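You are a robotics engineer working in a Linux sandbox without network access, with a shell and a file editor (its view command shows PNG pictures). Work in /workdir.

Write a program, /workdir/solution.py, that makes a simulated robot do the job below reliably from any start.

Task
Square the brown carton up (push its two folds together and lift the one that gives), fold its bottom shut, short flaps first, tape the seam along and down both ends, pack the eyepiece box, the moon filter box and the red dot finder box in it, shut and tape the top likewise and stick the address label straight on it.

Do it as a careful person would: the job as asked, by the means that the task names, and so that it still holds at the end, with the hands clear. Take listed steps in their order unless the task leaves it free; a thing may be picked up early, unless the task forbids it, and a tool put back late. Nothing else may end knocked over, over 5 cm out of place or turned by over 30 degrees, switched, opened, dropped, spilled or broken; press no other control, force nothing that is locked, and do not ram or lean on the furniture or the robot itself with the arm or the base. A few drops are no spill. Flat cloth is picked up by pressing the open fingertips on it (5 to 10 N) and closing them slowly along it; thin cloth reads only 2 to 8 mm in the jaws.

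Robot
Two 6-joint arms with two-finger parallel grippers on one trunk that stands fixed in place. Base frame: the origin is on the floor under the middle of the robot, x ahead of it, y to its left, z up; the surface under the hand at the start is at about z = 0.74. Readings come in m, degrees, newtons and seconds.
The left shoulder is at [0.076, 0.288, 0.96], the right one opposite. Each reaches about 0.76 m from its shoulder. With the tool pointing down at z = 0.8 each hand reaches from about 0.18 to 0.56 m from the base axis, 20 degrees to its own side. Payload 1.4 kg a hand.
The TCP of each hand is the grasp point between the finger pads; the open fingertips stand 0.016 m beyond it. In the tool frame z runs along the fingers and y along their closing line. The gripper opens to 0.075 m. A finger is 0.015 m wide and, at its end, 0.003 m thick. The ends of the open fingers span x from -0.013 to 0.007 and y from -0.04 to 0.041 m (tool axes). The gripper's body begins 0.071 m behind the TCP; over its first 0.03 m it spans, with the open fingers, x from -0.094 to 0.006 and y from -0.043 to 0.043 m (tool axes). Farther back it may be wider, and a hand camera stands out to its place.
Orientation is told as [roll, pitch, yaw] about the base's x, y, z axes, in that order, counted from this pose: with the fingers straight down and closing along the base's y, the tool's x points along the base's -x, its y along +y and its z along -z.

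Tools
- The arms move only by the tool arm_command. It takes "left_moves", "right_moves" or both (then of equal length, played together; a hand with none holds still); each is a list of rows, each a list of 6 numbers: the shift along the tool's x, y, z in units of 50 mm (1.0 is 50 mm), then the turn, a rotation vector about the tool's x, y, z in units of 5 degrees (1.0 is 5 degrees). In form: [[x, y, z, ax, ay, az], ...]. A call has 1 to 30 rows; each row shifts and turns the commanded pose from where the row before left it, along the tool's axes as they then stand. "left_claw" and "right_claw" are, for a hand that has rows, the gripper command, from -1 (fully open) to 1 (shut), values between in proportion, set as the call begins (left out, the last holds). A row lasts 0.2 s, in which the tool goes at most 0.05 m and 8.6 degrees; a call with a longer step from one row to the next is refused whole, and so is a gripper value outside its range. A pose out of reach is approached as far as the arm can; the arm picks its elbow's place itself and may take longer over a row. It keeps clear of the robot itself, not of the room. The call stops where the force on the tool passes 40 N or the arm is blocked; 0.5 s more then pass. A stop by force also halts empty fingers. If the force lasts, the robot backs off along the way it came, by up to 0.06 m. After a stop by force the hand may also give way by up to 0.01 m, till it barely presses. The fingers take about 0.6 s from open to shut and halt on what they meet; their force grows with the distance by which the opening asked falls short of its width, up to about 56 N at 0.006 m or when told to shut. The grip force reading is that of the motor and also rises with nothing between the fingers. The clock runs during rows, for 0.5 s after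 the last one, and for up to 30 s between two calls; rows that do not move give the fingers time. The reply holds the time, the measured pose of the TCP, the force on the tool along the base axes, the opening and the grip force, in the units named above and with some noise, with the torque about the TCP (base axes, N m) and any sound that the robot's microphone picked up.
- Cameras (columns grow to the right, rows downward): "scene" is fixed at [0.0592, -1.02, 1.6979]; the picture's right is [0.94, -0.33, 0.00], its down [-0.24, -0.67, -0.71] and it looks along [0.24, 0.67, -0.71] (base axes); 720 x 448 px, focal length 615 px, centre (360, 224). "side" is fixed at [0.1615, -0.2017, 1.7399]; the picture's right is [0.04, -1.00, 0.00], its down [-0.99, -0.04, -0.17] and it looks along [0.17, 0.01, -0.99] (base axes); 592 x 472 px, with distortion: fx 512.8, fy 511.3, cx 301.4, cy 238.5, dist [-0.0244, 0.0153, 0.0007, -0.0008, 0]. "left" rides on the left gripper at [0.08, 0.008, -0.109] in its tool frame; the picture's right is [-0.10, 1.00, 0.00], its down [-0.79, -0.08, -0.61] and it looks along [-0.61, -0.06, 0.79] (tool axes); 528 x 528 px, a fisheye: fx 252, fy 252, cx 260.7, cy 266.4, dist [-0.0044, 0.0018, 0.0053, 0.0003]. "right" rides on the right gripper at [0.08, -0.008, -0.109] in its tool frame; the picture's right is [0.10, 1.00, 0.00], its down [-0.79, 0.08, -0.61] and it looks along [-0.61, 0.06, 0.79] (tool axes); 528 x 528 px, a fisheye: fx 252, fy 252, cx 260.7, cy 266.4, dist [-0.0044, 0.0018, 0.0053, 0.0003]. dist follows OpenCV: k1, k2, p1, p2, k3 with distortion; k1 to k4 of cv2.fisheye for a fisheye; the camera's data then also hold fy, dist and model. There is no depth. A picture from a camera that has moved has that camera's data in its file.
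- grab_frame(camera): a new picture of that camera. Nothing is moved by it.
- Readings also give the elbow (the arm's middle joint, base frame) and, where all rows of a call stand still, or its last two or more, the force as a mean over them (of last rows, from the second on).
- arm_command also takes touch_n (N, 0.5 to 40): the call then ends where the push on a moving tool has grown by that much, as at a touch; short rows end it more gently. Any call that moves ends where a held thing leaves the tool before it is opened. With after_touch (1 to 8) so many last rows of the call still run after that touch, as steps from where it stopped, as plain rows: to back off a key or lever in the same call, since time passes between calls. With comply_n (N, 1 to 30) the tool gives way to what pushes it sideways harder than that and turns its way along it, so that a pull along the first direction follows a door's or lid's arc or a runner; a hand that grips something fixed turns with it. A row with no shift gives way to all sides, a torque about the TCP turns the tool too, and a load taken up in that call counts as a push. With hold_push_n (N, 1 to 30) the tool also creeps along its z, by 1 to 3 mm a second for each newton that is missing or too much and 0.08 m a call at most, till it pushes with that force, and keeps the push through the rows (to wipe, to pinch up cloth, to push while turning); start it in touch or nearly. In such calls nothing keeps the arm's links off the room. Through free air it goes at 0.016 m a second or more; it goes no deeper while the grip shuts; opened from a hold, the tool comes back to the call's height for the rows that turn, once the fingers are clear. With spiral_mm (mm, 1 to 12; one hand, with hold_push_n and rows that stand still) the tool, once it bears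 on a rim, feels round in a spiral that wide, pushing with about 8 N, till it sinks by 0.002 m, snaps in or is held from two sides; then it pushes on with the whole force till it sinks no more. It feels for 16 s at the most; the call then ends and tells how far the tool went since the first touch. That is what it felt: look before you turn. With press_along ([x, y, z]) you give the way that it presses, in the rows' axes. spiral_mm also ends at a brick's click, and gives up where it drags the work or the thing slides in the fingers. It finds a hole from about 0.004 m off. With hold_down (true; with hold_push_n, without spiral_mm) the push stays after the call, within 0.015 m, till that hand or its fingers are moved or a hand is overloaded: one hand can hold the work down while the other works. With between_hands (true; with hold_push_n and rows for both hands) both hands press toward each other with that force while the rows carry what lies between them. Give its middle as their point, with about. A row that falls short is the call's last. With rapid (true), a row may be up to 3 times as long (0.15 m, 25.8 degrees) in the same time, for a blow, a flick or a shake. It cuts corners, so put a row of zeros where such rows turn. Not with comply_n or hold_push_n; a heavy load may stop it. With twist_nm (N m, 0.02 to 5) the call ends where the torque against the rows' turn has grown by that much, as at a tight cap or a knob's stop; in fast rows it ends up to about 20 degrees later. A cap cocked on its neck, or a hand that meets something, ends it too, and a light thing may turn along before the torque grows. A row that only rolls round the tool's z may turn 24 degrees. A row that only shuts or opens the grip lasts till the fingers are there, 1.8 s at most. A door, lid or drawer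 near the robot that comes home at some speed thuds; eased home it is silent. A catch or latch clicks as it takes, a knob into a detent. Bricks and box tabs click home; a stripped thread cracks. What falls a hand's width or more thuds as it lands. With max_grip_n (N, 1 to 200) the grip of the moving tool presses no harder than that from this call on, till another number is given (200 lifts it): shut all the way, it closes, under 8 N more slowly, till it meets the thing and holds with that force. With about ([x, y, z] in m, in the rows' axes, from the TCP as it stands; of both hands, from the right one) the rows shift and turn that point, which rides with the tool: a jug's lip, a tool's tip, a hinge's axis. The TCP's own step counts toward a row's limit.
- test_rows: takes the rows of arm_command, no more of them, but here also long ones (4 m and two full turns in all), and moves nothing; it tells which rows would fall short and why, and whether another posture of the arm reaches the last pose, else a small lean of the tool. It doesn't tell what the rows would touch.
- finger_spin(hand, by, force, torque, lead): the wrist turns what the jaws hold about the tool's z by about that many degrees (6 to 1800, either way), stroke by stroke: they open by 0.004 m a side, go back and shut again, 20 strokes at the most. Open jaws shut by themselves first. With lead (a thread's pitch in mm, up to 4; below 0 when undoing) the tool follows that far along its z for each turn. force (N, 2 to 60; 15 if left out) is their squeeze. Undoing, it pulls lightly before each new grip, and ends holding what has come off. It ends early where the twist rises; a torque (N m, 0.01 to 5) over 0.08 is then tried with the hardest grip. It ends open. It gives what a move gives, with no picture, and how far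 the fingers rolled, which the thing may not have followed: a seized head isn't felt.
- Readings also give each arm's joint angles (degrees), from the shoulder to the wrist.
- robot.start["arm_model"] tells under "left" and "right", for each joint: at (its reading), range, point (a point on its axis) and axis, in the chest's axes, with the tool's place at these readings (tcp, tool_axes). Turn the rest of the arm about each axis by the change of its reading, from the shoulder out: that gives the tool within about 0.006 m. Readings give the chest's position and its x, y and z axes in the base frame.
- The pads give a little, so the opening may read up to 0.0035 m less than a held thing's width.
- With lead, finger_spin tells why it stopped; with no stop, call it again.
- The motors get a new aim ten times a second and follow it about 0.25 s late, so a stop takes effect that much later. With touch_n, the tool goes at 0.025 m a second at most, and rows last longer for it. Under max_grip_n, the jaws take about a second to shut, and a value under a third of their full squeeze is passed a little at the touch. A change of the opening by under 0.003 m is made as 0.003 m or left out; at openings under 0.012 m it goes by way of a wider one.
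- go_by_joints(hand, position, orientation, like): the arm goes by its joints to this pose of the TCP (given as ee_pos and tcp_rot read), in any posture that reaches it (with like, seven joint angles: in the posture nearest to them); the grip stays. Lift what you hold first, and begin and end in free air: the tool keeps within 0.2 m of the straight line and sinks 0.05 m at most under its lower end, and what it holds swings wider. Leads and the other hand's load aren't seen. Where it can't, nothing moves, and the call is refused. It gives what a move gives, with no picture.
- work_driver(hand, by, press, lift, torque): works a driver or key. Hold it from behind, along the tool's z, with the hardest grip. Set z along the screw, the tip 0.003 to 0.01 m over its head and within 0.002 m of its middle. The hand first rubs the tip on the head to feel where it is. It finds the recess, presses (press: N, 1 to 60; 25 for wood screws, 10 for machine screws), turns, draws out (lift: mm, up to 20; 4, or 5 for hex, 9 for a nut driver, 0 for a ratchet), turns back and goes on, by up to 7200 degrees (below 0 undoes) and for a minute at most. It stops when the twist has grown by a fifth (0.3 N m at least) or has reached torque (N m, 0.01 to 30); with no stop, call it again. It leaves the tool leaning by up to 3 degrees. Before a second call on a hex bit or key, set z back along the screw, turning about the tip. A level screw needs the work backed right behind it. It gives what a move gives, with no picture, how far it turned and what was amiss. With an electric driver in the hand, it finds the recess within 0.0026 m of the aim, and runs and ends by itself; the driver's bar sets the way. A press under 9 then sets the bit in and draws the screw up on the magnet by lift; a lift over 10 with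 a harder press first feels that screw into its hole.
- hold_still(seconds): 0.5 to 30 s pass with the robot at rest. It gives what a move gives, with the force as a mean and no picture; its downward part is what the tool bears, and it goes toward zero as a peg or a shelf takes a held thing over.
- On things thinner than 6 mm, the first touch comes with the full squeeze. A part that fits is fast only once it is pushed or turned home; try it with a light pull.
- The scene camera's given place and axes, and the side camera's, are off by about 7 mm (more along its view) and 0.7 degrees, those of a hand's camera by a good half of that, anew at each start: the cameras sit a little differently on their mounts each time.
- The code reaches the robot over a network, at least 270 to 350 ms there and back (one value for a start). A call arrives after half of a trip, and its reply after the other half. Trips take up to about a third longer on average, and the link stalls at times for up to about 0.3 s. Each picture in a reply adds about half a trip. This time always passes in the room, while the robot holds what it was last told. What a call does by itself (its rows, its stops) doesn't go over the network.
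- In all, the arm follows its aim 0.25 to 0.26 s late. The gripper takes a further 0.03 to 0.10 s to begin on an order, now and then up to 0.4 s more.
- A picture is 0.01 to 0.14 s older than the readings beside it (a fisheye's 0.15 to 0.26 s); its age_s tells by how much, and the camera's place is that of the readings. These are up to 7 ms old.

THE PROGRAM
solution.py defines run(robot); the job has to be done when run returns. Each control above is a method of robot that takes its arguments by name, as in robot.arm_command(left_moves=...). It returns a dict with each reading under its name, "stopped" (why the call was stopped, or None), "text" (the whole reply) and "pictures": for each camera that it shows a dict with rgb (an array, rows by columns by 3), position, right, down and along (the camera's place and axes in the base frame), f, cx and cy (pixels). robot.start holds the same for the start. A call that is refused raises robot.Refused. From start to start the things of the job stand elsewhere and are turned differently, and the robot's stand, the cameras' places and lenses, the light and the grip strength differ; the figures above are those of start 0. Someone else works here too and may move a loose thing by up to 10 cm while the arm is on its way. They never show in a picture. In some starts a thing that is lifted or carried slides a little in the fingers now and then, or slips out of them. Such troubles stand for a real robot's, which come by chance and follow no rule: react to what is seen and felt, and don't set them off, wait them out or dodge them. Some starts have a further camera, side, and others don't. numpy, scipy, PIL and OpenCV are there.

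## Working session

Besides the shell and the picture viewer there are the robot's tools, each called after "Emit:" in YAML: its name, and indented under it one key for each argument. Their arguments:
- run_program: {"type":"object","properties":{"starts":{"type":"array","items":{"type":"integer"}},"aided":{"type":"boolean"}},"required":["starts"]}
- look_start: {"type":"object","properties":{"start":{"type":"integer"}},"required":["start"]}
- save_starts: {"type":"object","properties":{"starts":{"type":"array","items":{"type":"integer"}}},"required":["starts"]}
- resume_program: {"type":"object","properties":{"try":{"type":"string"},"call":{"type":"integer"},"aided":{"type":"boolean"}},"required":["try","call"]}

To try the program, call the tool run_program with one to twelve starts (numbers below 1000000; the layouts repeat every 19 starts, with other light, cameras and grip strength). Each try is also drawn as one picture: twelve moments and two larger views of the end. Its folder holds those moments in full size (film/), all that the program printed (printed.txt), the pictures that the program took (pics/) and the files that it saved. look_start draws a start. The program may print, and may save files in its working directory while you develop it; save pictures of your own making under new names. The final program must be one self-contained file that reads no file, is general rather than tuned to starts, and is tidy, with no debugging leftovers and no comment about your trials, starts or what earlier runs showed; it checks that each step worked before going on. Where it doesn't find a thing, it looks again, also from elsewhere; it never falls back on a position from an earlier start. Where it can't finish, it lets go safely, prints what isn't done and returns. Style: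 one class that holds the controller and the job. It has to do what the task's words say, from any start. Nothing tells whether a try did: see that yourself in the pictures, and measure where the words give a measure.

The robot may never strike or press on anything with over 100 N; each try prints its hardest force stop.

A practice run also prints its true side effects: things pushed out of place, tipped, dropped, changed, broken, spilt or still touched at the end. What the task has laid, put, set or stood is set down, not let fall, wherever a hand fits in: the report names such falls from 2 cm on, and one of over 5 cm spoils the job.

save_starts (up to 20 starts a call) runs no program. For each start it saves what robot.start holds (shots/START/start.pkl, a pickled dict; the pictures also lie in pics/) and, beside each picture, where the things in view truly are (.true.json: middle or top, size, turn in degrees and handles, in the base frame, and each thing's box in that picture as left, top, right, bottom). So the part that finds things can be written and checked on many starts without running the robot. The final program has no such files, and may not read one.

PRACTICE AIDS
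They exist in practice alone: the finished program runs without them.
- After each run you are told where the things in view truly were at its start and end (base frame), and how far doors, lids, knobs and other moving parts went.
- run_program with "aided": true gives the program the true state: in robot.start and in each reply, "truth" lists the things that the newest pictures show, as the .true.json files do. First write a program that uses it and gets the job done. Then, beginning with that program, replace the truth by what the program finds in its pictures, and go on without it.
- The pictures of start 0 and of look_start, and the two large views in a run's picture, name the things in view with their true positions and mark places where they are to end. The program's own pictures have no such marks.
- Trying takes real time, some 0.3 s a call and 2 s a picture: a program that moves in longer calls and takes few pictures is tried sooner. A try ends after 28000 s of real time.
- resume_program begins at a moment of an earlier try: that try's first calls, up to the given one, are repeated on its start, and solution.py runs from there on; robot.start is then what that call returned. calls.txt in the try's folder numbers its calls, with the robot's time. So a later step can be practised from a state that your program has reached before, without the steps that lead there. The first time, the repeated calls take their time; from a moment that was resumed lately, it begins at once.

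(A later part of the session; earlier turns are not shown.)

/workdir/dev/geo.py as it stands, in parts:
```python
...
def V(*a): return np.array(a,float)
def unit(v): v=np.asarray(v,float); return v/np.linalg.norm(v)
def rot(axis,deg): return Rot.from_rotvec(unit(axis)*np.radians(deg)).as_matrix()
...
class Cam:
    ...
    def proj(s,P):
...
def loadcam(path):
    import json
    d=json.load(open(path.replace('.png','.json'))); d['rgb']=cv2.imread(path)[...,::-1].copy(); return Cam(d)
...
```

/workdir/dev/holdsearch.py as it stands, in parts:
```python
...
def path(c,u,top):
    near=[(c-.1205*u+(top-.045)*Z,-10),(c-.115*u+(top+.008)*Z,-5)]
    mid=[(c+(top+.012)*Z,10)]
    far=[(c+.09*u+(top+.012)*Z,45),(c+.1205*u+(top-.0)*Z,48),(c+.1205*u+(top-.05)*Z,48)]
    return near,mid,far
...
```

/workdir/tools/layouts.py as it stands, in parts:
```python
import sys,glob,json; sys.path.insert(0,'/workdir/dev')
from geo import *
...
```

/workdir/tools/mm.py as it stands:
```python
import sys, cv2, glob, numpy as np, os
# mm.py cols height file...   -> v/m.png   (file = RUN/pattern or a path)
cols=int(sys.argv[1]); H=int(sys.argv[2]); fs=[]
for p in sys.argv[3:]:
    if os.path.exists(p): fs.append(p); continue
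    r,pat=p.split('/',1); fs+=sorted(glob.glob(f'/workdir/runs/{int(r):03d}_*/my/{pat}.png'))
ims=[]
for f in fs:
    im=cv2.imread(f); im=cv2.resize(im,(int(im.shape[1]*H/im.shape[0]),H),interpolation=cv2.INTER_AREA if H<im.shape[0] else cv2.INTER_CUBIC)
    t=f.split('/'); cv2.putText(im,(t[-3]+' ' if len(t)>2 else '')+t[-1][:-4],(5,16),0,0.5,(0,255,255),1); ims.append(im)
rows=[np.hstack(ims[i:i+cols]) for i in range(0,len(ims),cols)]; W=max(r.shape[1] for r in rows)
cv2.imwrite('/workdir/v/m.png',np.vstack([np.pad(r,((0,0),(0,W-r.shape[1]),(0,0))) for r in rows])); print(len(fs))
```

Emit:
run_program:
  starts: [4,7,2,18,9,15]
  aided: true

```text
start 4: the program ran to its end; ended at 32 s after 31 calls; force stops 0; side effects: none; picture: runs/048_start4/film.png
truly, at the start (base frame, m): brown carton middle [0.44, -0.12, 0.742], turned -90.0 degrees; eyepiece box middle [0.439, 0.325, 0.771], turned -99.0 degrees; brown carton inside top [0.395, -0.12, 0.818], turned -90.0 degrees; moon filter box middle [0.428, 0.256, 0.761], turned -99.0 degrees; red dot finder box middle [0.417, 0.187, 0.769], turned -99.0 degrees; address label middle [0.564, 0.16, 0.815], turned -90.0 degrees; brown carton left bottom flap middle [0.355, -0.09, 0.748], turned to 0.0 degrees (shut 90.0, open 0.0); brown carton front bottom flap middle [0.351, -0.12, 0.742], turned to 0.0 degrees (shut 90.0, open 0.0); goods board middle [0.428, 0.256, 0.744], turned -99.0 degrees; brown carton left wall middle [0.44, -0.09, 0.748], turned to 2.0 degrees (shut 90.0, open 0.0); brown carton back bottom flap middle [0.351, -0.27, 0.751], turned to 0.0 degrees (shut 90.0, open 0.0); brown carton right bottom flap middle [0.355, -0.3, 0.744], turned to -0.0 degrees (shut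 90.0, open 0.0); brown carton back wall middle [0.44, -0.27, 0.751], turned to 178.0 degrees (shut 90.0, open 0.0); brown carton left top flap middle [0.525, -0.09, 0.748], turned to 0.0 degrees (shut 90.0, open 0.0); brown carton front top flap middle [0.529, -0.12, 0.742], turned to 0.0 degrees (shut 90.0, open 0.0); brown carton right wall middle [0.44, -0.3, 0.744], turned to 2.0 degrees (shut 90.0, open 0.0)
truly, at the end (base frame, m): brown carton middle [0.44, -0.12, 0.742], turned -90.0 degrees; eyepiece box middle [0.439, 0.325, 0.771], turned -99.0 degrees; brown carton inside top [0.395, -0.12, 0.818], turned -90.0 degrees; moon filter box middle [0.428, 0.256, 0.761], turned -99.0 degrees; red dot finder box middle [0.417, 0.187, 0.769], turned -99.0 degrees; address label middle [0.564, 0.16, 0.815], turned -90.0 degrees; brown carton back bottom flap middle [0.351, -0.27, 0.751], turned to 0.0 degrees (shut 90.0, open 0.0); brown carton right bottom flap middle [0.355, -0.3, 0.744], turned to -0.0 degrees (shut 90.0, open 0.0); goods board middle [0.428, 0.256, 0.744], turned -99.0 degrees; brown carton back wall middle [0.44, -0.27, 0.751], turned to 178.0 degrees (shut 90.0, open 0.0); brown carton right wall middle [0.44, -0.3, 0.744], turned to 2.0 degrees (shut 90.0, open 0.0); red tape gun middle [0.46, -0.439, 0.769], turned 0.0 degrees; brown carton back top flap middle [0.529, -0.27, 0.751], turned to 0.0 degrees (shut 90.0, open 0.0); brown carton front bottom flap middle [0.351, -0.12, 0.742], turned to 0.0 degrees (shut 90.0, open 0.0); label feeder middle [0.59, 0.16, 0.777], turned -90.0 degrees; brown carton left bottom flap middle [0.355, -0.09, 0.748], turned to 0.0 degrees (shut 90.0, open 0.0)
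truly, parts that move: brown carton left bottom flap turns from 90 (shut) to 0 (open) degrees: 0 at the start, 0 to 0 on the way, 0 at the end; brown carton front bottom flap turns from 90 (shut) to 0 (open) degrees: 0 at the start, 0 to 0 on the way, 0 at the end; brown carton left wall turns from 90 (shut) to 0 (open) degrees: 2 at the start, 2 to 2 on the way, 2 at the end; brown carton back bottom flap turns from 90 (shut) to 0 (open) degrees: 0 at the start, 0 to 0 on the way, 0 at the end; brown carton right bottom flap turns from 90 (shut) to 0 (open) degrees: -0 at the start, -0 to -0 on the way, -0 at the end; brown carton back wall turns from 90 (shut) to 0 (open) degrees: 178 at the start, 178 to 178 on the way, 178 at the end; brown carton left top flap turns from 90 (shut) to 0 (open) degrees: 0 at the start, 0 to 0 on the way, 0 at the end; brown carton front top flap turns from 90 (shut) to 0 (open) degrees: 0 at the start, 0 to 0 on the way, 0 at the end
wall 6252.014041662216
wall 6287.856691598892 sim 31.1

start 7: the program ran to its end; ended at 32 s after 31 calls; force stops 0; side effects: none; picture: runs/048_start7/film.png
truly, at the start (base frame, m): brown carton middle [0.497, -0.099, 0.742], turned -75.0 degrees; eyepiece box middle [0.462, 0.297, 0.771], turned -101.0 degrees; brown carton inside top [0.454, -0.111, 0.818], turned -75.0 degrees; moon filter box middle [0.449, 0.228, 0.761], turned -101.0 degrees; red dot finder box middle [0.436, 0.159, 0.769], turned -101.0 degrees; address label middle [0.611, 0.138, 0.815], turned -60.0 degrees; brown carton left bottom flap middle [0.407, -0.092, 0.748], turned to 0.0 degrees (shut 90.0, open 0.0); brown carton front bottom flap middle [0.411, -0.122, 0.742], turned to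 0.0 degrees (shut 90.0, open 0.0); brown carton left wall middle [0.489, -0.07, 0.748], turned to 2.0 degrees (shut 90.0, open 0.0); goods board middle [0.449, 0.228, 0.744], turned -101.0 degrees; brown carton back bottom flap middle [0.449, -0.267, 0.751], turned to 0.0 degrees (shut 90.0, open 0.0); brown carton right bottom flap middle [0.461, -0.295, 0.744], turned to -0.0 degrees (shut 90.0, open 0.0); brown carton back wall middle [0.535, -0.244, 0.751], turned to 178.0 degrees (shut 90.0, open 0.0); brown carton left top flap middle [0.571, -0.048, 0.748], turned to 0.0 degrees (shut 90.0, open 0.0); brown carton front top flap middle [0.583, -0.076, 0.742], turned to 0.0 degrees (shut 90.0, open 0.0); brown carton right wall middle [0.543, -0.273, 0.744], turned to 2.0 degrees (shut 90.0, open 0.0)
truly, at the end (base frame, m): brown carton middle [0.497, -0.099, 0.742], turned -75.0 degrees; eyepiece box middle [0.462, 0.297, 0.771], turned -101.0 degrees; brown carton inside top [0.454, -0.111, 0.818], turned -75.0 degrees; moon filter box middle [0.449, 0.228, 0.761], turned -101.0 degrees; red dot finder box middle [0.436, 0.159, 0.769], turned -101.0 degrees; address label middle [0.611, 0.138, 0.815], turned -60.0 degrees; brown carton back bottom flap middle [0.449, -0.267, 0.751], turned to 0.0 degrees (shut 90.0, open 0.0); goods board middle [0.449, 0.228, 0.744], turned -101.0 degrees; brown carton right bottom flap middle [0.461, -0.295, 0.744], turned to -0.0 degrees (shut 90.0, open 0.0); brown carton back wall middle [0.535, -0.244, 0.751], turned to 178.0 degrees (shut 90.0, open 0.0); brown carton right wall middle [0.543, -0.273, 0.744], turned to 2.0 degrees (shut 90.0, open 0.0); brown carton front bottom flap middle [0.411, -0.122, 0.742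], turned to 0.0 degrees (shut 90.0, open 0.0); brown carton left bottom flap middle [0.407, -0.092, 0.748], turned to 0.0 degrees (shut 90.0, open 0.0); label feeder middle [0.633, 0.151, 0.777], turned -60.0 degrees; red tape gun middle [0.561, -0.511, 0.769], turned -1.0 degrees; brown carton right top flap middle [0.625, -0.252, 0.744], turned to -0.0 degrees (shut 90.0, open 0.0)
truly, parts that move: brown carton left bottom flap turns from 90 (shut) to 0 (open) degrees: 0 at the start, 0 to 0 on the way, 0 at the end; brown carton front bottom flap turns from 90 (shut) to 0 (open) degrees: 0 at the start, 0 to 0 on the way, 0 at the end; brown carton left wall turns from 90 (shut) to 0 (open) degrees: 2 at the start, 2 to 2 on the way, 2 at the end; brown carton back bottom flap turns from 90 (shut) to 0 (open) degrees: 0 at the start, 0 to 0 on the way, 0 at the end; brown carton right bottom flap turns from 90 (shut) to 0 (open) degrees: -0 at the start, -0 to -0 on the way, -0 at the end; brown carton back wall turns from 90 (shut) to 0 (open) degrees: 178 at the start, 178 to 178 on the way, 178 at the end; brown carton left top flap turns from 90 (shut) to 0 (open) degrees: 0 at the start, 0 to 0 on the way, 0 at the end; brown carton front top flap turns from 90 (shut) to 0 (open) degrees: 0 at the start, 0 to 0 on the way, 0 at the end
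wall 6252.190242767334
wall 6286.777766466141 sim 30.9

start 2: the program ran to its end; ended at 34 s after 31 calls; force stops 0; side effects: none; picture: runs/048_start2/film.png
truly, at the start (base frame, m): brown carton middle [0.363, -0.044, 0.742], turned -88.0 degrees; eyepiece box middle [0.427, 0.162, 0.771], turned 168.0 degrees; brown carton inside top [0.318, -0.045, 0.818], turned -88.0 degrees; moon filter box middle [0.358, 0.176, 0.761], turned 168.0 degrees; red dot finder box middle [0.29, 0.19, 0.769], turned 168.0 degrees; address label middle [0.543, 0.246, 0.815], turned -101.0 degrees; brown carton left wall middle [0.362, -0.014, 0.748], turned to 2.0 degrees (shut 90.0, open 0.0); brown carton left bottom flap middle [0.277, -0.016, 0.748], turned to 0.0 degrees (shut 90.0, open 0.0); brown carton front bottom flap middle [0.274, -0.047, 0.742], turned to 0.0 degrees (shut 90.0, open 0.0); goods board middle [0.358, 0.176, 0.744], turned 168.0 degrees; brown carton back wall middle [0.367, -0.194, 0.751], turned to 178.0 degrees (shut 90.0, open 0.0); brown carton back bottom flap middle [0.278, -0.196, 0.751], turned to 0.0 degrees (shut 90.0, open 0.0); brown carton left top flap middle [0.447, -0.011, 0.748], turned to 0.0 degrees (shut 90.0, open 0.0); brown carton front top flap middle [0.452, -0.041, 0.742], turned to 0.0 degrees (shut 90.0, open 0.0); brown carton right wall middle [0.368, -0.224, 0.744], turned to 2.0 degrees (shut 90.0, open 0.0); brown carton right bottom flap middle [0.283, -0.226, 0.744], turned to -0.0 degrees (shut 90.0, open 0.0)
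truly, at the end (base frame, m): brown carton middle [0.363, -0.044, 0.742], turned -88.0 degrees; eyepiece box middle [0.427, 0.162, 0.771], turned 168.0 degrees; brown carton inside top [0.318, -0.045, 0.818], turned -88.0 degrees; moon filter box middle [0.358, 0.176, 0.761], turned 168.0 degrees; red dot finder box middle [0.29, 0.19, 0.769], turned 168.0 degrees; address label middle [0.543, 0.246, 0.815], turned -101.0 degrees; goods board middle [0.358, 0.176, 0.744], turned 168.0 degrees; red tape gun middle [0.39, -0.428, 0.769], turned -5.0 degrees; brown carton right wall middle [0.368, -0.224, 0.744], turned to 2.0 degrees (shut 90.0, open 0.0); brown carton right bottom flap middle [0.283, -0.226, 0.744], turned to -0.0 degrees (shut 90.0, open 0.0); brown carton back wall middle [0.367, -0.194, 0.751], turned to 178.0 degrees (shut 90.0, open 0.0); brown carton back bottom flap middle [0.278, -0.196, 0.751], turned to 0.0 degrees (shut 90.0, open 0.0); brown carton right top flap middle [0.453, -0.221, 0.744], turned to -0.0 degrees (shut 90.0, open 0.0); brown carton back top flap middle [0.456, -0.191, 0.751], turned to 0.0 degrees (shut 90.0, open 0.0); label feeder middle [0.568, 0.241, 0.777], turned -101.0 degrees; brown carton left wall middle [0.362, -0.014, 0.748], turned to 2.0 degrees (shut 90.0, open 0.0)
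truly, parts that move: brown carton left wall turns from 90 (shut) to 0 (open) degrees: 2 at the start, 2 to 2 on the way, 2 at the end; brown carton left bottom flap turns from 90 (shut) to 0 (open) degrees: 0 at the start, 0 to 0 on the way, 0 at the end; brown carton front bottom flap turns from 90 (shut) to 0 (open) degrees: 0 at the start, 0 to 0 on the way, 0 at the end; brown carton back wall turns from 90 (shut) to 0 (open) degrees: 178 at the start, 178 to 178 on the way, 178 at the end; brown carton back bottom flap turns from 90 (shut) to 0 (open) degrees: 0 at the start, 0 to 0 on the way, 0 at the end; brown carton left top flap turns from 90 (shut) to 0 (open) degrees: 0 at the start, 0 to 0 on the way, 0 at the end; brown carton front top flap turns from 90 (shut) to 0 (open) degrees: 0 at the start, 0 to 0 on the way, 0 at the end; brown carton right wall turns from 90 (shut) to 0 (open) degrees: 2 at the start, 2 to 2 on the way, 2 at the end
wall 6251.8745284080505
wall 6287.363861083984 sim 33.0

start 18: the program ran to its end; ended at 33 s after 31 calls; force stops 0; side effects: none; picture: runs/048_start18/film.png
truly, at the start (base frame, m): brown carton middle [0.328, -0.139, 0.742], turned -64.0 degrees; eyepiece box middle [0.271, 0.162, 0.771], turned 39.0 degrees; brown carton inside top [0.289, -0.159, 0.818], turned -64.0 degrees; moon filter box middle [0.326, 0.206, 0.761], turned 39.0 degrees; red dot finder box middle [0.381, 0.25, 0.769], turned 39.0 degrees; address label middle [0.493, 0.209, 0.815], turned -94.0 degrees; brown carton left wall middle [0.315, -0.112, 0.748], turned to 2.0 degrees (shut 90.0, open 0.0); brown carton left bottom flap middle [0.239, -0.15, 0.748], turned to 0.0 degrees (shut 90.0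, open 0.0); brown carton front bottom flap middle [0.249, -0.179, 0.742], turned to 0.0 degrees (shut 90.0, open 0.0); brown carton left top flap middle [0.391, -0.075, 0.748], turned to 0.0 degrees (shut 90.0, open 0.0); brown carton front top flap middle [0.408, -0.1, 0.742], turned to 0.0 degrees (shut 90.0, open 0.0); brown carton back wall middle [0.395, -0.274, 0.751], turned to 178.0 degrees (shut 90.0, open 0.0); brown carton back bottom flap middle [0.316, -0.313, 0.751], turned to 0.0 degrees (shut 90.0, open 0.0); brown carton back top flap middle [0.475, -0.234, 0.751], turned to 0.0 degrees (shut 90.0, open 0.0); brown carton right wall middle [0.409, -0.301, 0.744], turned to 2.0 degrees (shut 90.0, open 0.0); goods board middle [0.326, 0.206, 0.744], turned 39.0 degrees
truly, at the end (base frame, m): brown carton middle [0.328, -0.139, 0.742], turned -64.0 degrees; eyepiece box middle [0.271, 0.162, 0.771], turned 39.0 degrees; brown carton inside top [0.289, -0.159, 0.818], turned -64.0 degrees; moon filter box middle [0.326, 0.206, 0.761], turned 39.0 degrees; red dot finder box middle [0.381, 0.25, 0.769], turned 39.0 degrees; address label middle [0.493, 0.209, 0.815], turned -94.0 degrees; brown carton back bottom flap middle [0.316, -0.313, 0.751], turned to 0.0 degrees (shut 90.0, open 0.0); goods board middle [0.326, 0.206, 0.744], turned 39.0 degrees; brown carton right bottom flap middle [0.333, -0.338, 0.744], turned to -0.0 degrees (shut 90.0, open 0.0); brown carton back wall middle [0.395, -0.274, 0.751], turned to 178.0 degrees (shut 90.0, open 0.0); brown carton right wall middle [0.409, -0.301, 0.744], turned to 2.0 degrees (shut 90.0, open 0.0); red tape gun middle [0.394, -0.478, 0.769], turned 1.0 degrees; label feeder middle [0.519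, 0.208, 0.777], turned -94.0 degrees; brown carton back top flap middle [0.475, -0.234, 0.751], turned to 0.0 degrees (shut 90.0, open 0.0); brown carton right top flap middle [0.485, -0.263, 0.744], turned to -0.0 degrees (shut 90.0, open 0.0); brown carton front bottom flap middle [0.249, -0.179, 0.742], turned to 0.0 degrees (shut 90.0, open 0.0)
truly, parts that move: brown carton left wall turns from 90 (shut) to 0 (open) degrees: 2 at the start, 2 to 2 on the way, 2 at the end; brown carton left bottom flap turns from 90 (shut) to 0 (open) degrees: 0 at the start, 0 to 0 on the way, 0 at the end; brown carton front bottom flap turns from 90 (shut) to 0 (open) degrees: 0 at the start, 0 to 0 on the way, 0 at the end; brown carton left top flap turns from 90 (shut) to 0 (open) degrees: 0 at the start, 0 to 0 on the way, 0 at the end; brown carton front top flap turns from 90 (shut) to 0 (open) degrees: 0 at the start, 0 to 0 on the way, 0 at the end; brown carton back wall turns from 90 (shut) to 0 (open) degrees: 178 at the start, 178 to 178 on the way, 178 at the end; brown carton back bottom flap turns from 90 (shut) to 0 (open) degrees: 0 at the start, 0 to 0 on the way, 0 at the end; brown carton back top flap turns from 90 (shut) to 0 (open) degrees: 0 at the start, 0 to 0 on the way, 0 at the end
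wall 6279.531564950943
wall 6311.410183191299 sim 32.1

start 9: the program ran to its end; ended at 36 s after 31 calls; force stops 0; side effects: none; picture: runs/048_start9/film.png
truly, at the start (base frame, m): brown carton middle [0.384, -0.15, 0.742], turned -79.0 degrees; eyepiece box middle [0.359, 0.24, 0.771], turned -53.0 degrees; brown carton inside top [0.34, -0.158, 0.818], turned -79.0 degrees; moon filter box middle [0.401, 0.184, 0.761], turned -53.0 degrees; red dot finder box middle [0.443, 0.129, 0.769], turned -53.0 degrees; address label middle [0.596, 0.121, 0.815], turned -103.0 degrees; goods board middle [0.401, 0.184, 0.744], turned -53.0 degrees; brown carton left bottom flap middle [0.295, -0.136, 0.748], turned to 0.0 degrees (shut 90.0, open 0.0); brown carton left wall middle [0.379, -0.12, 0.748], turned to 2.0 degrees (shut 90.0, open 0.0); brown carton front bottom flap middle [0.297, -0.166, 0.742], turned to 0.0 degrees (shut 90.0, open 0.0); brown carton left top flap middle [0.462, -0.104, 0.748], turned to 0.0 degrees (shut 90.0, open 0.0); brown carton front top flap middle [0.472, -0.133, 0.742], turned to 0.0 degrees (shut 90.0, open 0.0); brown carton back bottom flap middle [0.325, -0.313, 0.751], turned to 0.0 degrees (shut 90.0, open 0.0); brown carton back wall middle [0.412, -0.297, 0.751], turned to 178.0 degrees (shut 90.0, open 0.0); brown carton right bottom flap middle [0.334, -0.342, 0.744], turned to -0.0 degrees (shut 90.0, open 0.0); brown carton right wall middle [0.417, -0.327, 0.744], turned to 2.0 degrees (shut 90.0, open 0.0)
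truly, at the end (base frame, m): brown carton middle [0.384, -0.15, 0.742], turned -79.0 degrees; eyepiece box middle [0.359, 0.24, 0.771], turned -53.0 degrees; brown carton inside top [0.34, -0.158, 0.818], turned -79.0 degrees; moon filter box middle [0.401, 0.184, 0.761], turned -53.0 degrees; red dot finder box middle [0.443, 0.129, 0.769], turned -53.0 degrees; address label middle [0.596, 0.121, 0.815], turned -103.0 degrees; brown carton back bottom flap middle [0.325, -0.313, 0.751], turned to 0.0 degrees (shut 90.0, open 0.0); brown carton right bottom flap middle [0.334, -0.342, 0.744], turned to -0.0 degrees (shut 90.0, open 0.0); brown carton back wall middle [0.412, -0.297, 0.751], turned to 178.0 degrees (shut 90.0, open 0.0); goods board middle [0.401, 0.184, 0.744], turned -53.0 degrees; brown carton right wall middle [0.417, -0.327, 0.744], turned to 2.0 degrees (shut 90.0, open 0.0); red tape gun middle [0.437, -0.472, 0.769], turned -3.0 degrees; brown carton back top flap middle [0.499, -0.281, 0.751], turned to 0.0 degrees (shut 90.0, open 0.0); brown carton right top flap middle [0.501, -0.311, 0.744], turned to -0.0 degrees (shut 90.0, open 0.0); brown carton front bottom flap middle [0.297, -0.166, 0.742], turned to 0.0 degrees (shut 90.0, open 0.0); brown carton left bottom flap middle [0.295, -0.136, 0.748], turned to 0.0 degrees (shut 90.0, open 0.0)
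truly, parts that move: brown carton left bottom flap turns from 90 (shut) to 0 (open) degrees: 0 at the start, 0 to 0 on the way, 0 at the end; brown carton left wall turns from 90 (shut) to 0 (open) degrees: 2 at the start, 2 to 2 on the way, 2 at the end; brown carton front bottom flap turns from 90 (shut) to 0 (open) degrees: 0 at the start, 0 to 0 on the way, 0 at the end; brown carton left top flap turns from 90 (shut) to 0 (open) degrees: 0 at the start, 0 to 0 on the way, 0 at the end; brown carton front top flap turns from 90 (shut) to 0 (open) degrees: 0 at the start, 0 to 0 on the way, 0 at the end; brown carton back bottom flap turns from 90 (shut) to 0 (open) degrees: 0 at the start, 0 to 0 on the way, 0 at the end; brown carton back wall turns from 90 (shut) to 0 (open) degrees: 178 at the start, 178 to 178 on the way, 178 at the end; brown carton right bottom flap turns from 90 (shut) to 0 (open) degrees: -0 at the start, -0 to -0 on the way, -0 at the end
wall 6278.841076374054
wall 6311.422698974609 sim 34.2

start 15: the program ran to its end; ended at 33 s after 31 calls; force stops 0; side effects: none; picture: runs/048_start15/film.png
truly, at the start (base frame, m): brown carton middle [0.296, -0.172, 0.742], turned -90.0 degrees; eyepiece box middle [0.279, -0.009, 0.771], turned 77.0 degrees; brown carton inside top [0.251, -0.171, 0.818], turned -90.0 degrees; moon filter box middle [0.295, 0.059, 0.761], turned 77.0 degrees; red dot finder box middle [0.31, 0.127, 0.769], turned 77.0 degrees; address label middle [0.464, 0.139, 0.815], turned -77.0 degrees; goods board middle [0.295, 0.059, 0.744], turned 77.0 degrees; brown carton left wall middle [0.296, -0.141, 0.748], turned to 2.0 degrees (shut 90.0, open 0.0); brown carton left bottom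 flap middle [0.211, -0.141, 0.748], turned to 0.0 degrees (shut 90.0, open 0.0); brown carton front bottom flap middle [0.207, -0.171, 0.742], turned to 0.0 degrees (shut 90.0, open 0.0); brown carton left top flap middle [0.381, -0.142, 0.748], turned to 0.0 degrees (shut 90.0, open 0.0); label feeder middle [0.49, 0.145, 0.777], turned -77.0 degrees; brown carton front top flap middle [0.385, -0.172, 0.742], turned to 0.0 degrees (shut 90.0, open 0.0); brown carton back wall middle [0.295, -0.321, 0.751], turned to 178.0 degrees (shut 90.0, open 0.0); brown carton back bottom flap middle [0.207, -0.321, 0.751], turned to 0.0 degrees (shut 90.0, open 0.0); brown carton back top flap middle [0.384, -0.322, 0.751], turned to 0.0 degrees (shut 90.0, open 0.0)
truly, at the end (base frame, m): brown carton middle [0.296, -0.172, 0.742], turned -90.0 degrees; eyepiece box middle [0.279, -0.009, 0.771], turned 77.0 degrees; brown carton inside top [0.251, -0.171, 0.818], turned -90.0 degrees; moon filter box middle [0.295, 0.059, 0.761], turned 77.0 degrees; red dot finder box middle [0.31, 0.127, 0.769], turned 77.0 degrees; address label middle [0.464, 0.139, 0.815], turned -77.0 degrees; brown carton back wall middle [0.295, -0.321, 0.751], turned to 178.0 degrees (shut 90.0, open 0.0); brown carton back top flap middle [0.384, -0.322, 0.751], turned to 0.0 degrees (shut 90.0, open 0.0); brown carton right wall middle [0.295, -0.352, 0.744], turned to 2.0 degrees (shut 90.0, open 0.0); brown carton right top flap middle [0.38, -0.352, 0.744], turned to -0.0 degrees (shut 90.0, open 0.0); brown carton back bottom flap middle [0.207, -0.321, 0.751], turned to 0.0 degrees (shut 90.0, open 0.0); label feeder middle [0.49, 0.145, 0.777], turned -77.0 degrees; brown carton right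 bottom flap middle [0.21, -0.351, 0.744], turned to -0.0 degrees (shut 90.0, open 0.0); red tape gun middle [0.358, -0.502, 0.769], turned 7.0 degrees; goods board middle [0.295, 0.059, 0.744], turned 77.0 degrees; brown carton front top flap middle [0.385, -0.172, 0.742], turned to 0.0 degrees (shut 90.0, open 0.0)
truly, parts that move: brown carton left wall turns from 90 (shut) to 0 (open) degrees: 2 at the start, 2 to 2 on the way, 2 at the end; brown carton left bottom flap turns from 90 (shut) to 0 (open) degrees: 0 at the start, 0 to 0 on the way, 0 at the end; brown carton front bottom flap turns from 90 (shut) to 0 (open) degrees: 0 at the start, 0 to 0 on the way, 0 at the end; brown carton left top flap turns from 90 (shut) to 0 (open) degrees: 0 at the start, 0 to 0 on the way, 0 at the end; brown carton front top flap turns from 90 (shut) to 0 (open) degrees: 0 at the start, 0 to 0 on the way, 0 at the end; brown carton back wall turns from 90 (shut) to 0 (open) degrees: 178 at the start, 178 to 178 on the way, 178 at the end; brown carton back bottom flap turns from 90 (shut) to 0 (open) degrees: 0 at the start, 0 to 0 on the way, 0 at the end; brown carton back top flap turns from 90 (shut) to 0 (open) degrees: 0 at the start, 0 to 0 on the way, 0 at the end
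wall 6251.620950460434
wall 6285.298326253891 sim 31.6
```

```bash
cd /workdir; python tools/mm.py 4 400 runs/048_start7/my/003_left.png runs/048_start7/my/004_right.png runs/048_start9/my/007_left.png runs/048_start9/my/008_right.png runs/048_start18/my/010_left.png runs/048_start18/my/011_right.png runs/048_start15/my/016_left.png runs/048_start15/my/017_right.png  runs/048_start2/my/026_left.png runs/048_start2/my/027_right.png runs/048_start4/my/013_left.png runs/048_start4/my/014_right.png; ls runs/048_start7/my | tr '\n' ' '
```

```text
12
001_scene.json 001_scene.png 003_left.json 003_left.png 004_right.json 004_right.png 005_scene.json 005_scene.png 007_left.json 007_left.png 008_right.json 008_right.png 010_left.json 010_left.png 011_right.json 011_right.png 013_left.json 013_left.png 014_right.json 014_right.png 016_left.json 016_left.png 017_right.json 017_right.png 018_scene.json 018_scene.png 020_left.json 020_left.png 021_right.json 021_right.png 023_left.json 023_left.png 024_right.json 024_right.png 026_left.json 026_left.png 027_right.json 027_right.png 028_scene.json 028_scene.png 030_left.json 030_left.png 031_right.json 031_right.png 
```

View /workdir/v/m.png

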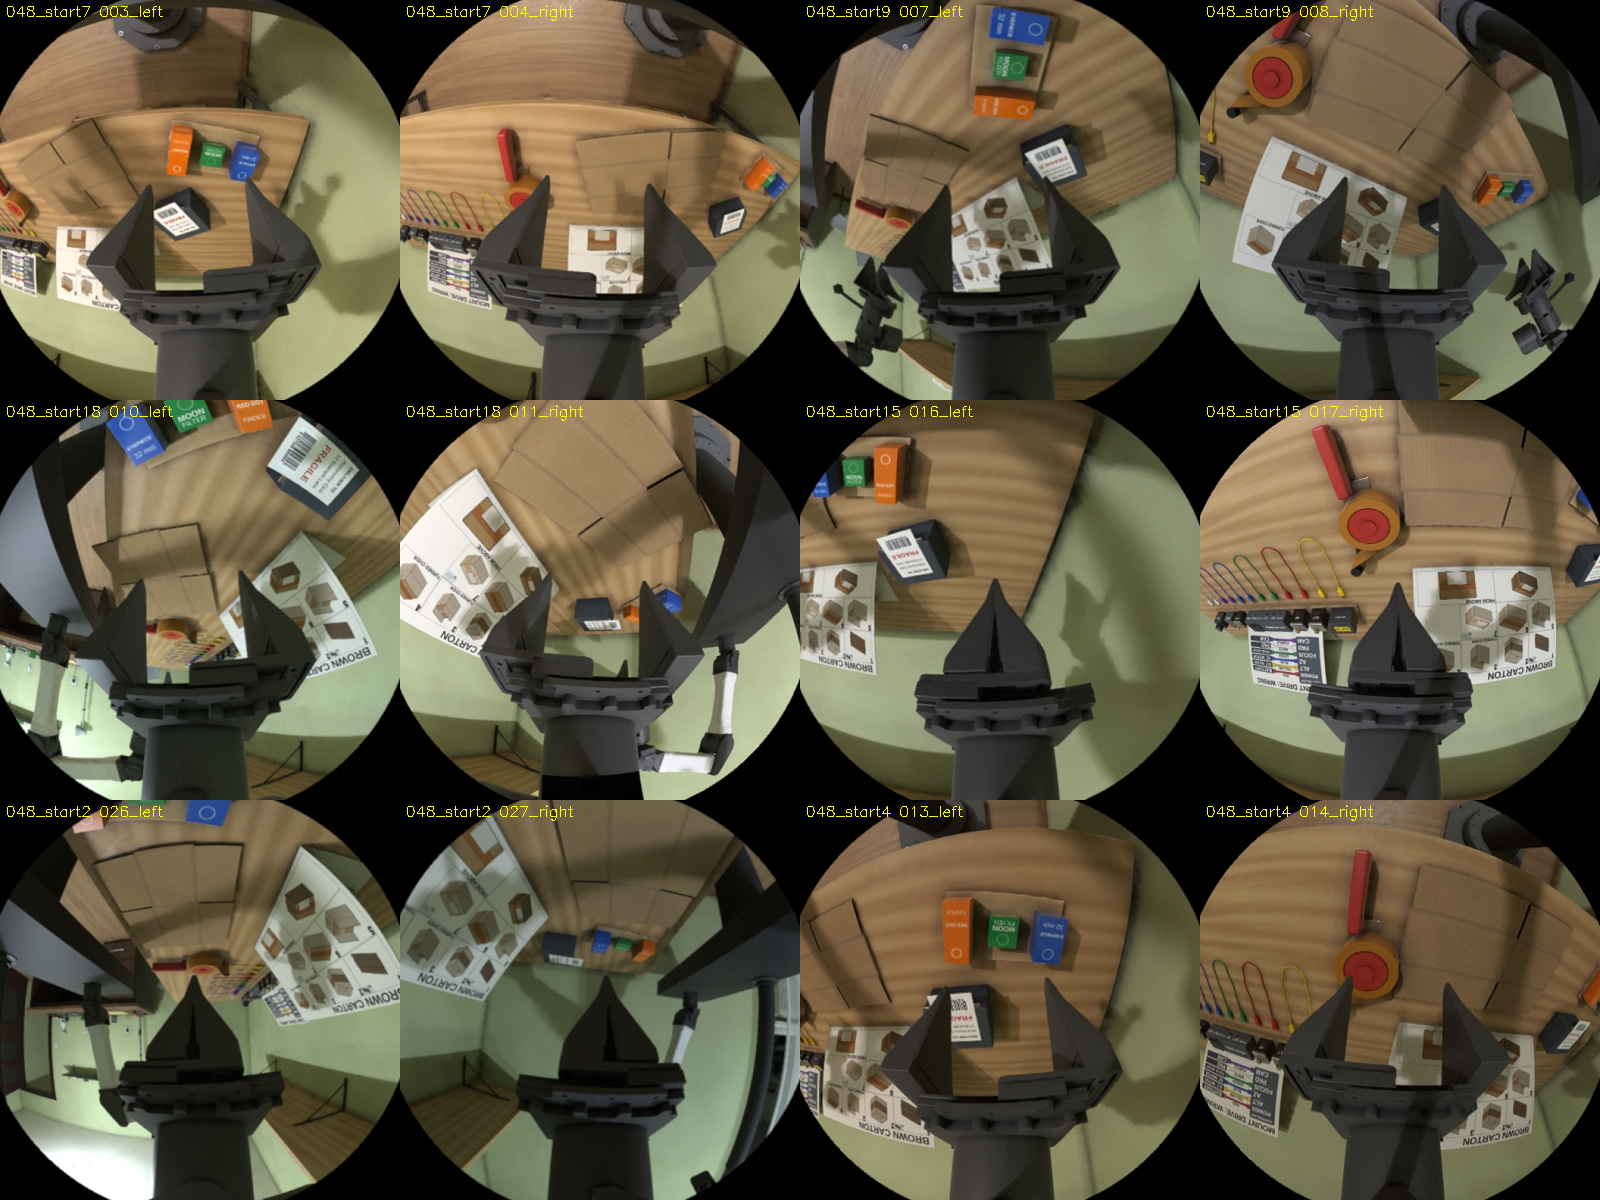

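```bash
cd /workdir; cat > dev/vis.py <<'E'
import sys; sys.path.insert(0,'/workdir/dev')
from world import *
import json, glob
TH=.0035
def plates(W=90,fl=np.zeros(8)):
    """carton frame: x along length from the front wall's middle, y front->back, z bottom->top. boxes (c,half,R). fl: bottom(front,right,back,left), top(...)"""
    d=.15*V(np.cos(np.radians(W)),np.sin(np.radians(W)),0); K=[V(-.105,0,0),V(.105,0,0),V(.105,0,0)+d,V(-.105,0,0)+d]; o=[]
    for i in range(4):
        a,b=K[i],K[(i+1)%4]; t=unit(b-a); n=np.cross(t,Z); m=(a+b)/2; l=np.linalg.norm(b-a)/2
        o.append((m+n*TH/2,V(l,TH/2,.0505),np.column_stack([t,-n,Z])))
    for e in(-1,1):
        for i in range(4):
            a,b=K[i],K[(i+1)%4]; t=unit(b-a); n=np.cross(t,Z); m=(a+b)/2; l=np.linalg.norm(b-a)/2
            an=np.radians(fl[i+2*(e+1)]); u=e*Z*np.cos(an)-n*np.sin(an); nn=n*np.cos(an)+e*Z*np.sin(an)
            o.append((m+e*(.047 if i%2 else .051)*Z+.0375*u+TH/2*nn,V(l-.004,TH/2,.0375),np.column_stack([t,np.cross(u,t),u])))
    return o
def place(bx,c,R): return [(c+R@p,h,R@Q) for p,h,Q in bx]
_E=[(a,s,t) for a in range(3) for s in(-1,1) for t in(-1,1)]
def samples(bx,step=.008):
    """(box index, local point, local direction, two local normals)"""
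    I,P,D,N=[],[],[],[]
    for i,(c,h,R) in enumerate(bx):
        for a,s,t in _E:
            n=int(2*h[a]/step)
            if n<2: continue
            b,cc=(a+1)%3,(a+2)%3; p=np.zeros((n,3)); p[:,a]=(np.arange(n)+.5)/n*2*h[a]-h[a]; p[:,b]=s*h[b]; p[:,cc]=t*h[cc]
            I+=[i]*n; P.append(p); D+=[np.eye(3)[a]]*n; N+=[[s*np.eye(3)[b],t*np.eye(3)[cc]]]*n
    return np.array(I),np.vstack(P),np.array(D),np.array(N)
def posed(bx,S):
    C=np.array([b[0] for b in bx])[S[0]]; R=np.array([b[2] for b in bx])[S[0]]
    return C+np.einsum('nij,nj->ni',R,S[1]),np.einsum('nij,nj->ni',R,S[2]),np.einsum('nij,nkj->nki',R,S[3])
def blocked(P,eye,bx,shrink=.0003):
    o=np.zeros(len(P),bool)
    for c,h,R in bx:
        a=(eye-c)@R; d=(P-eye)@R; d[np.abs(d)<1e-9]=1e-9; h=h-shrink
        t0=(-h-a)/d; t1=(h-a)/d; lo=np.minimum(t0,t1).max(1); hi=np.maximum(t0,t1).min(1)
        o|=(lo<hi)&(lo<1)&(hi>0)
    return o
def truth_boxes(T):
    bx=[]
    for k in('eyepiece box','moon filter box','red dot finder box','goods board','address label'):
        if k in T: bx.append((V(*T[k]['centre']),np.maximum(V(*T[k]['size'])/2,.0004),rot(Z,T[k]['yaw'])))
    return bx
def flat(c,yaw,W=2):
    ex=rot(Z,yaw)@X; return place(plates(W),V(c[0],c[1],.74+TH),np.column_stack([ex,Z,np.cross(ex,Z)])@np.diag([1,1,1]))
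def draw(im,cam,bx,k=1,col=(0,255,255),step=.004):
    S=samples(bx,step); P,D,N=posed(bx,S); ok=((N*(cam.pos-P)[:,None]).sum(2).max(1)>0)&~blocked(P,cam.pos,bx)
    for u,v in (cam.proj(P[ok])+.5)*k-.5: cv2.circle(im,(int(u*4),int(v*4)),2,col,-1,cv2.LINE_AA,2)
    return im
def load(f):
    d=json.load(open(f.replace('.png','.json'))); c=loadcam(f); c.d=d; c.T={t['name'].replace('brown carton ',''):t for t in d.get('truth') or []}; return c
E
cat > /tmp/a.py <<'E'
import sys; sys.path.insert(0,'/workdir/dev')
from vis import *
run='runs/048_start4'
T={}
for f in sorted(glob.glob(run+'/my/*.png')): T.update(load(f).T)
for k in('brown carton','left wall','left bottom flap','front bottom flap','back wall','back top flap','address label','goods board','label feeder'): print(T[k])
bx=truth_boxes(T)+flat(T['brown carton']['centre'],T['brown carton']['yaw'])
o=[]
for n in('013_left','014_right'):
    c=load(f'{run}/my/{n}.png'); im=cv2.resize(c.rgb[...,::-1],None,fx=1.5,fy=1.5,interpolation=cv2.INTER_CUBIC); o.append(draw(im,c,bx,1.5))
cv2.imwrite('v/m.png',np.hstack(o))
E
python /tmp/a.py
```

```text
{'name': 'brown carton', 'centre': [0.44, -0.12, 0.742], 'size': [0.21, 0.101, 0.004], 'yaw': -90.0, 'tilt': 0, 'foot_top_z': [0.74, 0.743]}
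{'name': 'brown carton left wall', 'centre': [0.44, -0.09, 0.748], 'moves': 'turns', 'axis': [-1.0, 0.0, 0.0], 'pivot': [0.44, -0.165, 0.749], 'now': 2.0, 'shut_open': [90.0, 0.0]}
{'name': 'brown carton left bottom flap', 'centre': [0.355, -0.09, 0.748], 'handles': [[0.325, -0.114, 0.749]], 'moves': 'turns', 'axis': [0.0, -1.0, 0.03], 'pivot': [0.393, -0.09, 0.748], 'now': 0.0, 'shut_open': [90.0, 0.0]}
{'name': 'brown carton front bottom flap', 'centre': [0.351, -0.12, 0.742], 'handles': [[0.321, -0.086, 0.742]], 'moves': 'turns', 'axis': [0.0, 1.0, 0.0], 'pivot': [0.389, -0.12, 0.742], 'now': 0.0, 'shut_open': [90.0, 0.0]}
{'name': 'brown carton back wall', 'centre': [0.44, -0.27, 0.751], 'moves': 'turns', 'axis': [-1.0, 0.0, 0.0], 'pivot': [0.44, -0.375, 0.749], 'now': 178.0, 'shut_open': [90.0, 0.0]}
{'name': 'brown carton back top flap', 'centre': [0.529, -0.27, 0.751], 'handles': [[0.559, -0.27, 0.751]], 'moves': 'turns', 'axis': [0.0, 1.0, 0.0], 'pivot': [0.491, -0.27, 0.751], 'now': 0.0, 'shut_open': [90.0, 0.0]}
{'name': 'address label', 'centre': [0.564, 0.16, 0.815], 'size': [0.076, 0.114, 0.0], 'yaw': -90.0, 'tilt': 0, 'foot_top_z': [0.814, 0.816]}
{'name': 'goods board', 'centre': [0.428, 0.256, 0.744], 'size': [0.19, 0.12, 0.009], 'yaw': -99.0, 'tilt': 0, 'foot_top_z': [0.74, 0.749]}
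{'name': 'label feeder', 'centre': [0.59, 0.16, 0.777], 'size': [0.12, 0.118, 0.075], 'yaw': -90.0, 'tilt': 0, 'foot_top_z': [0.74, 0.815]}
```

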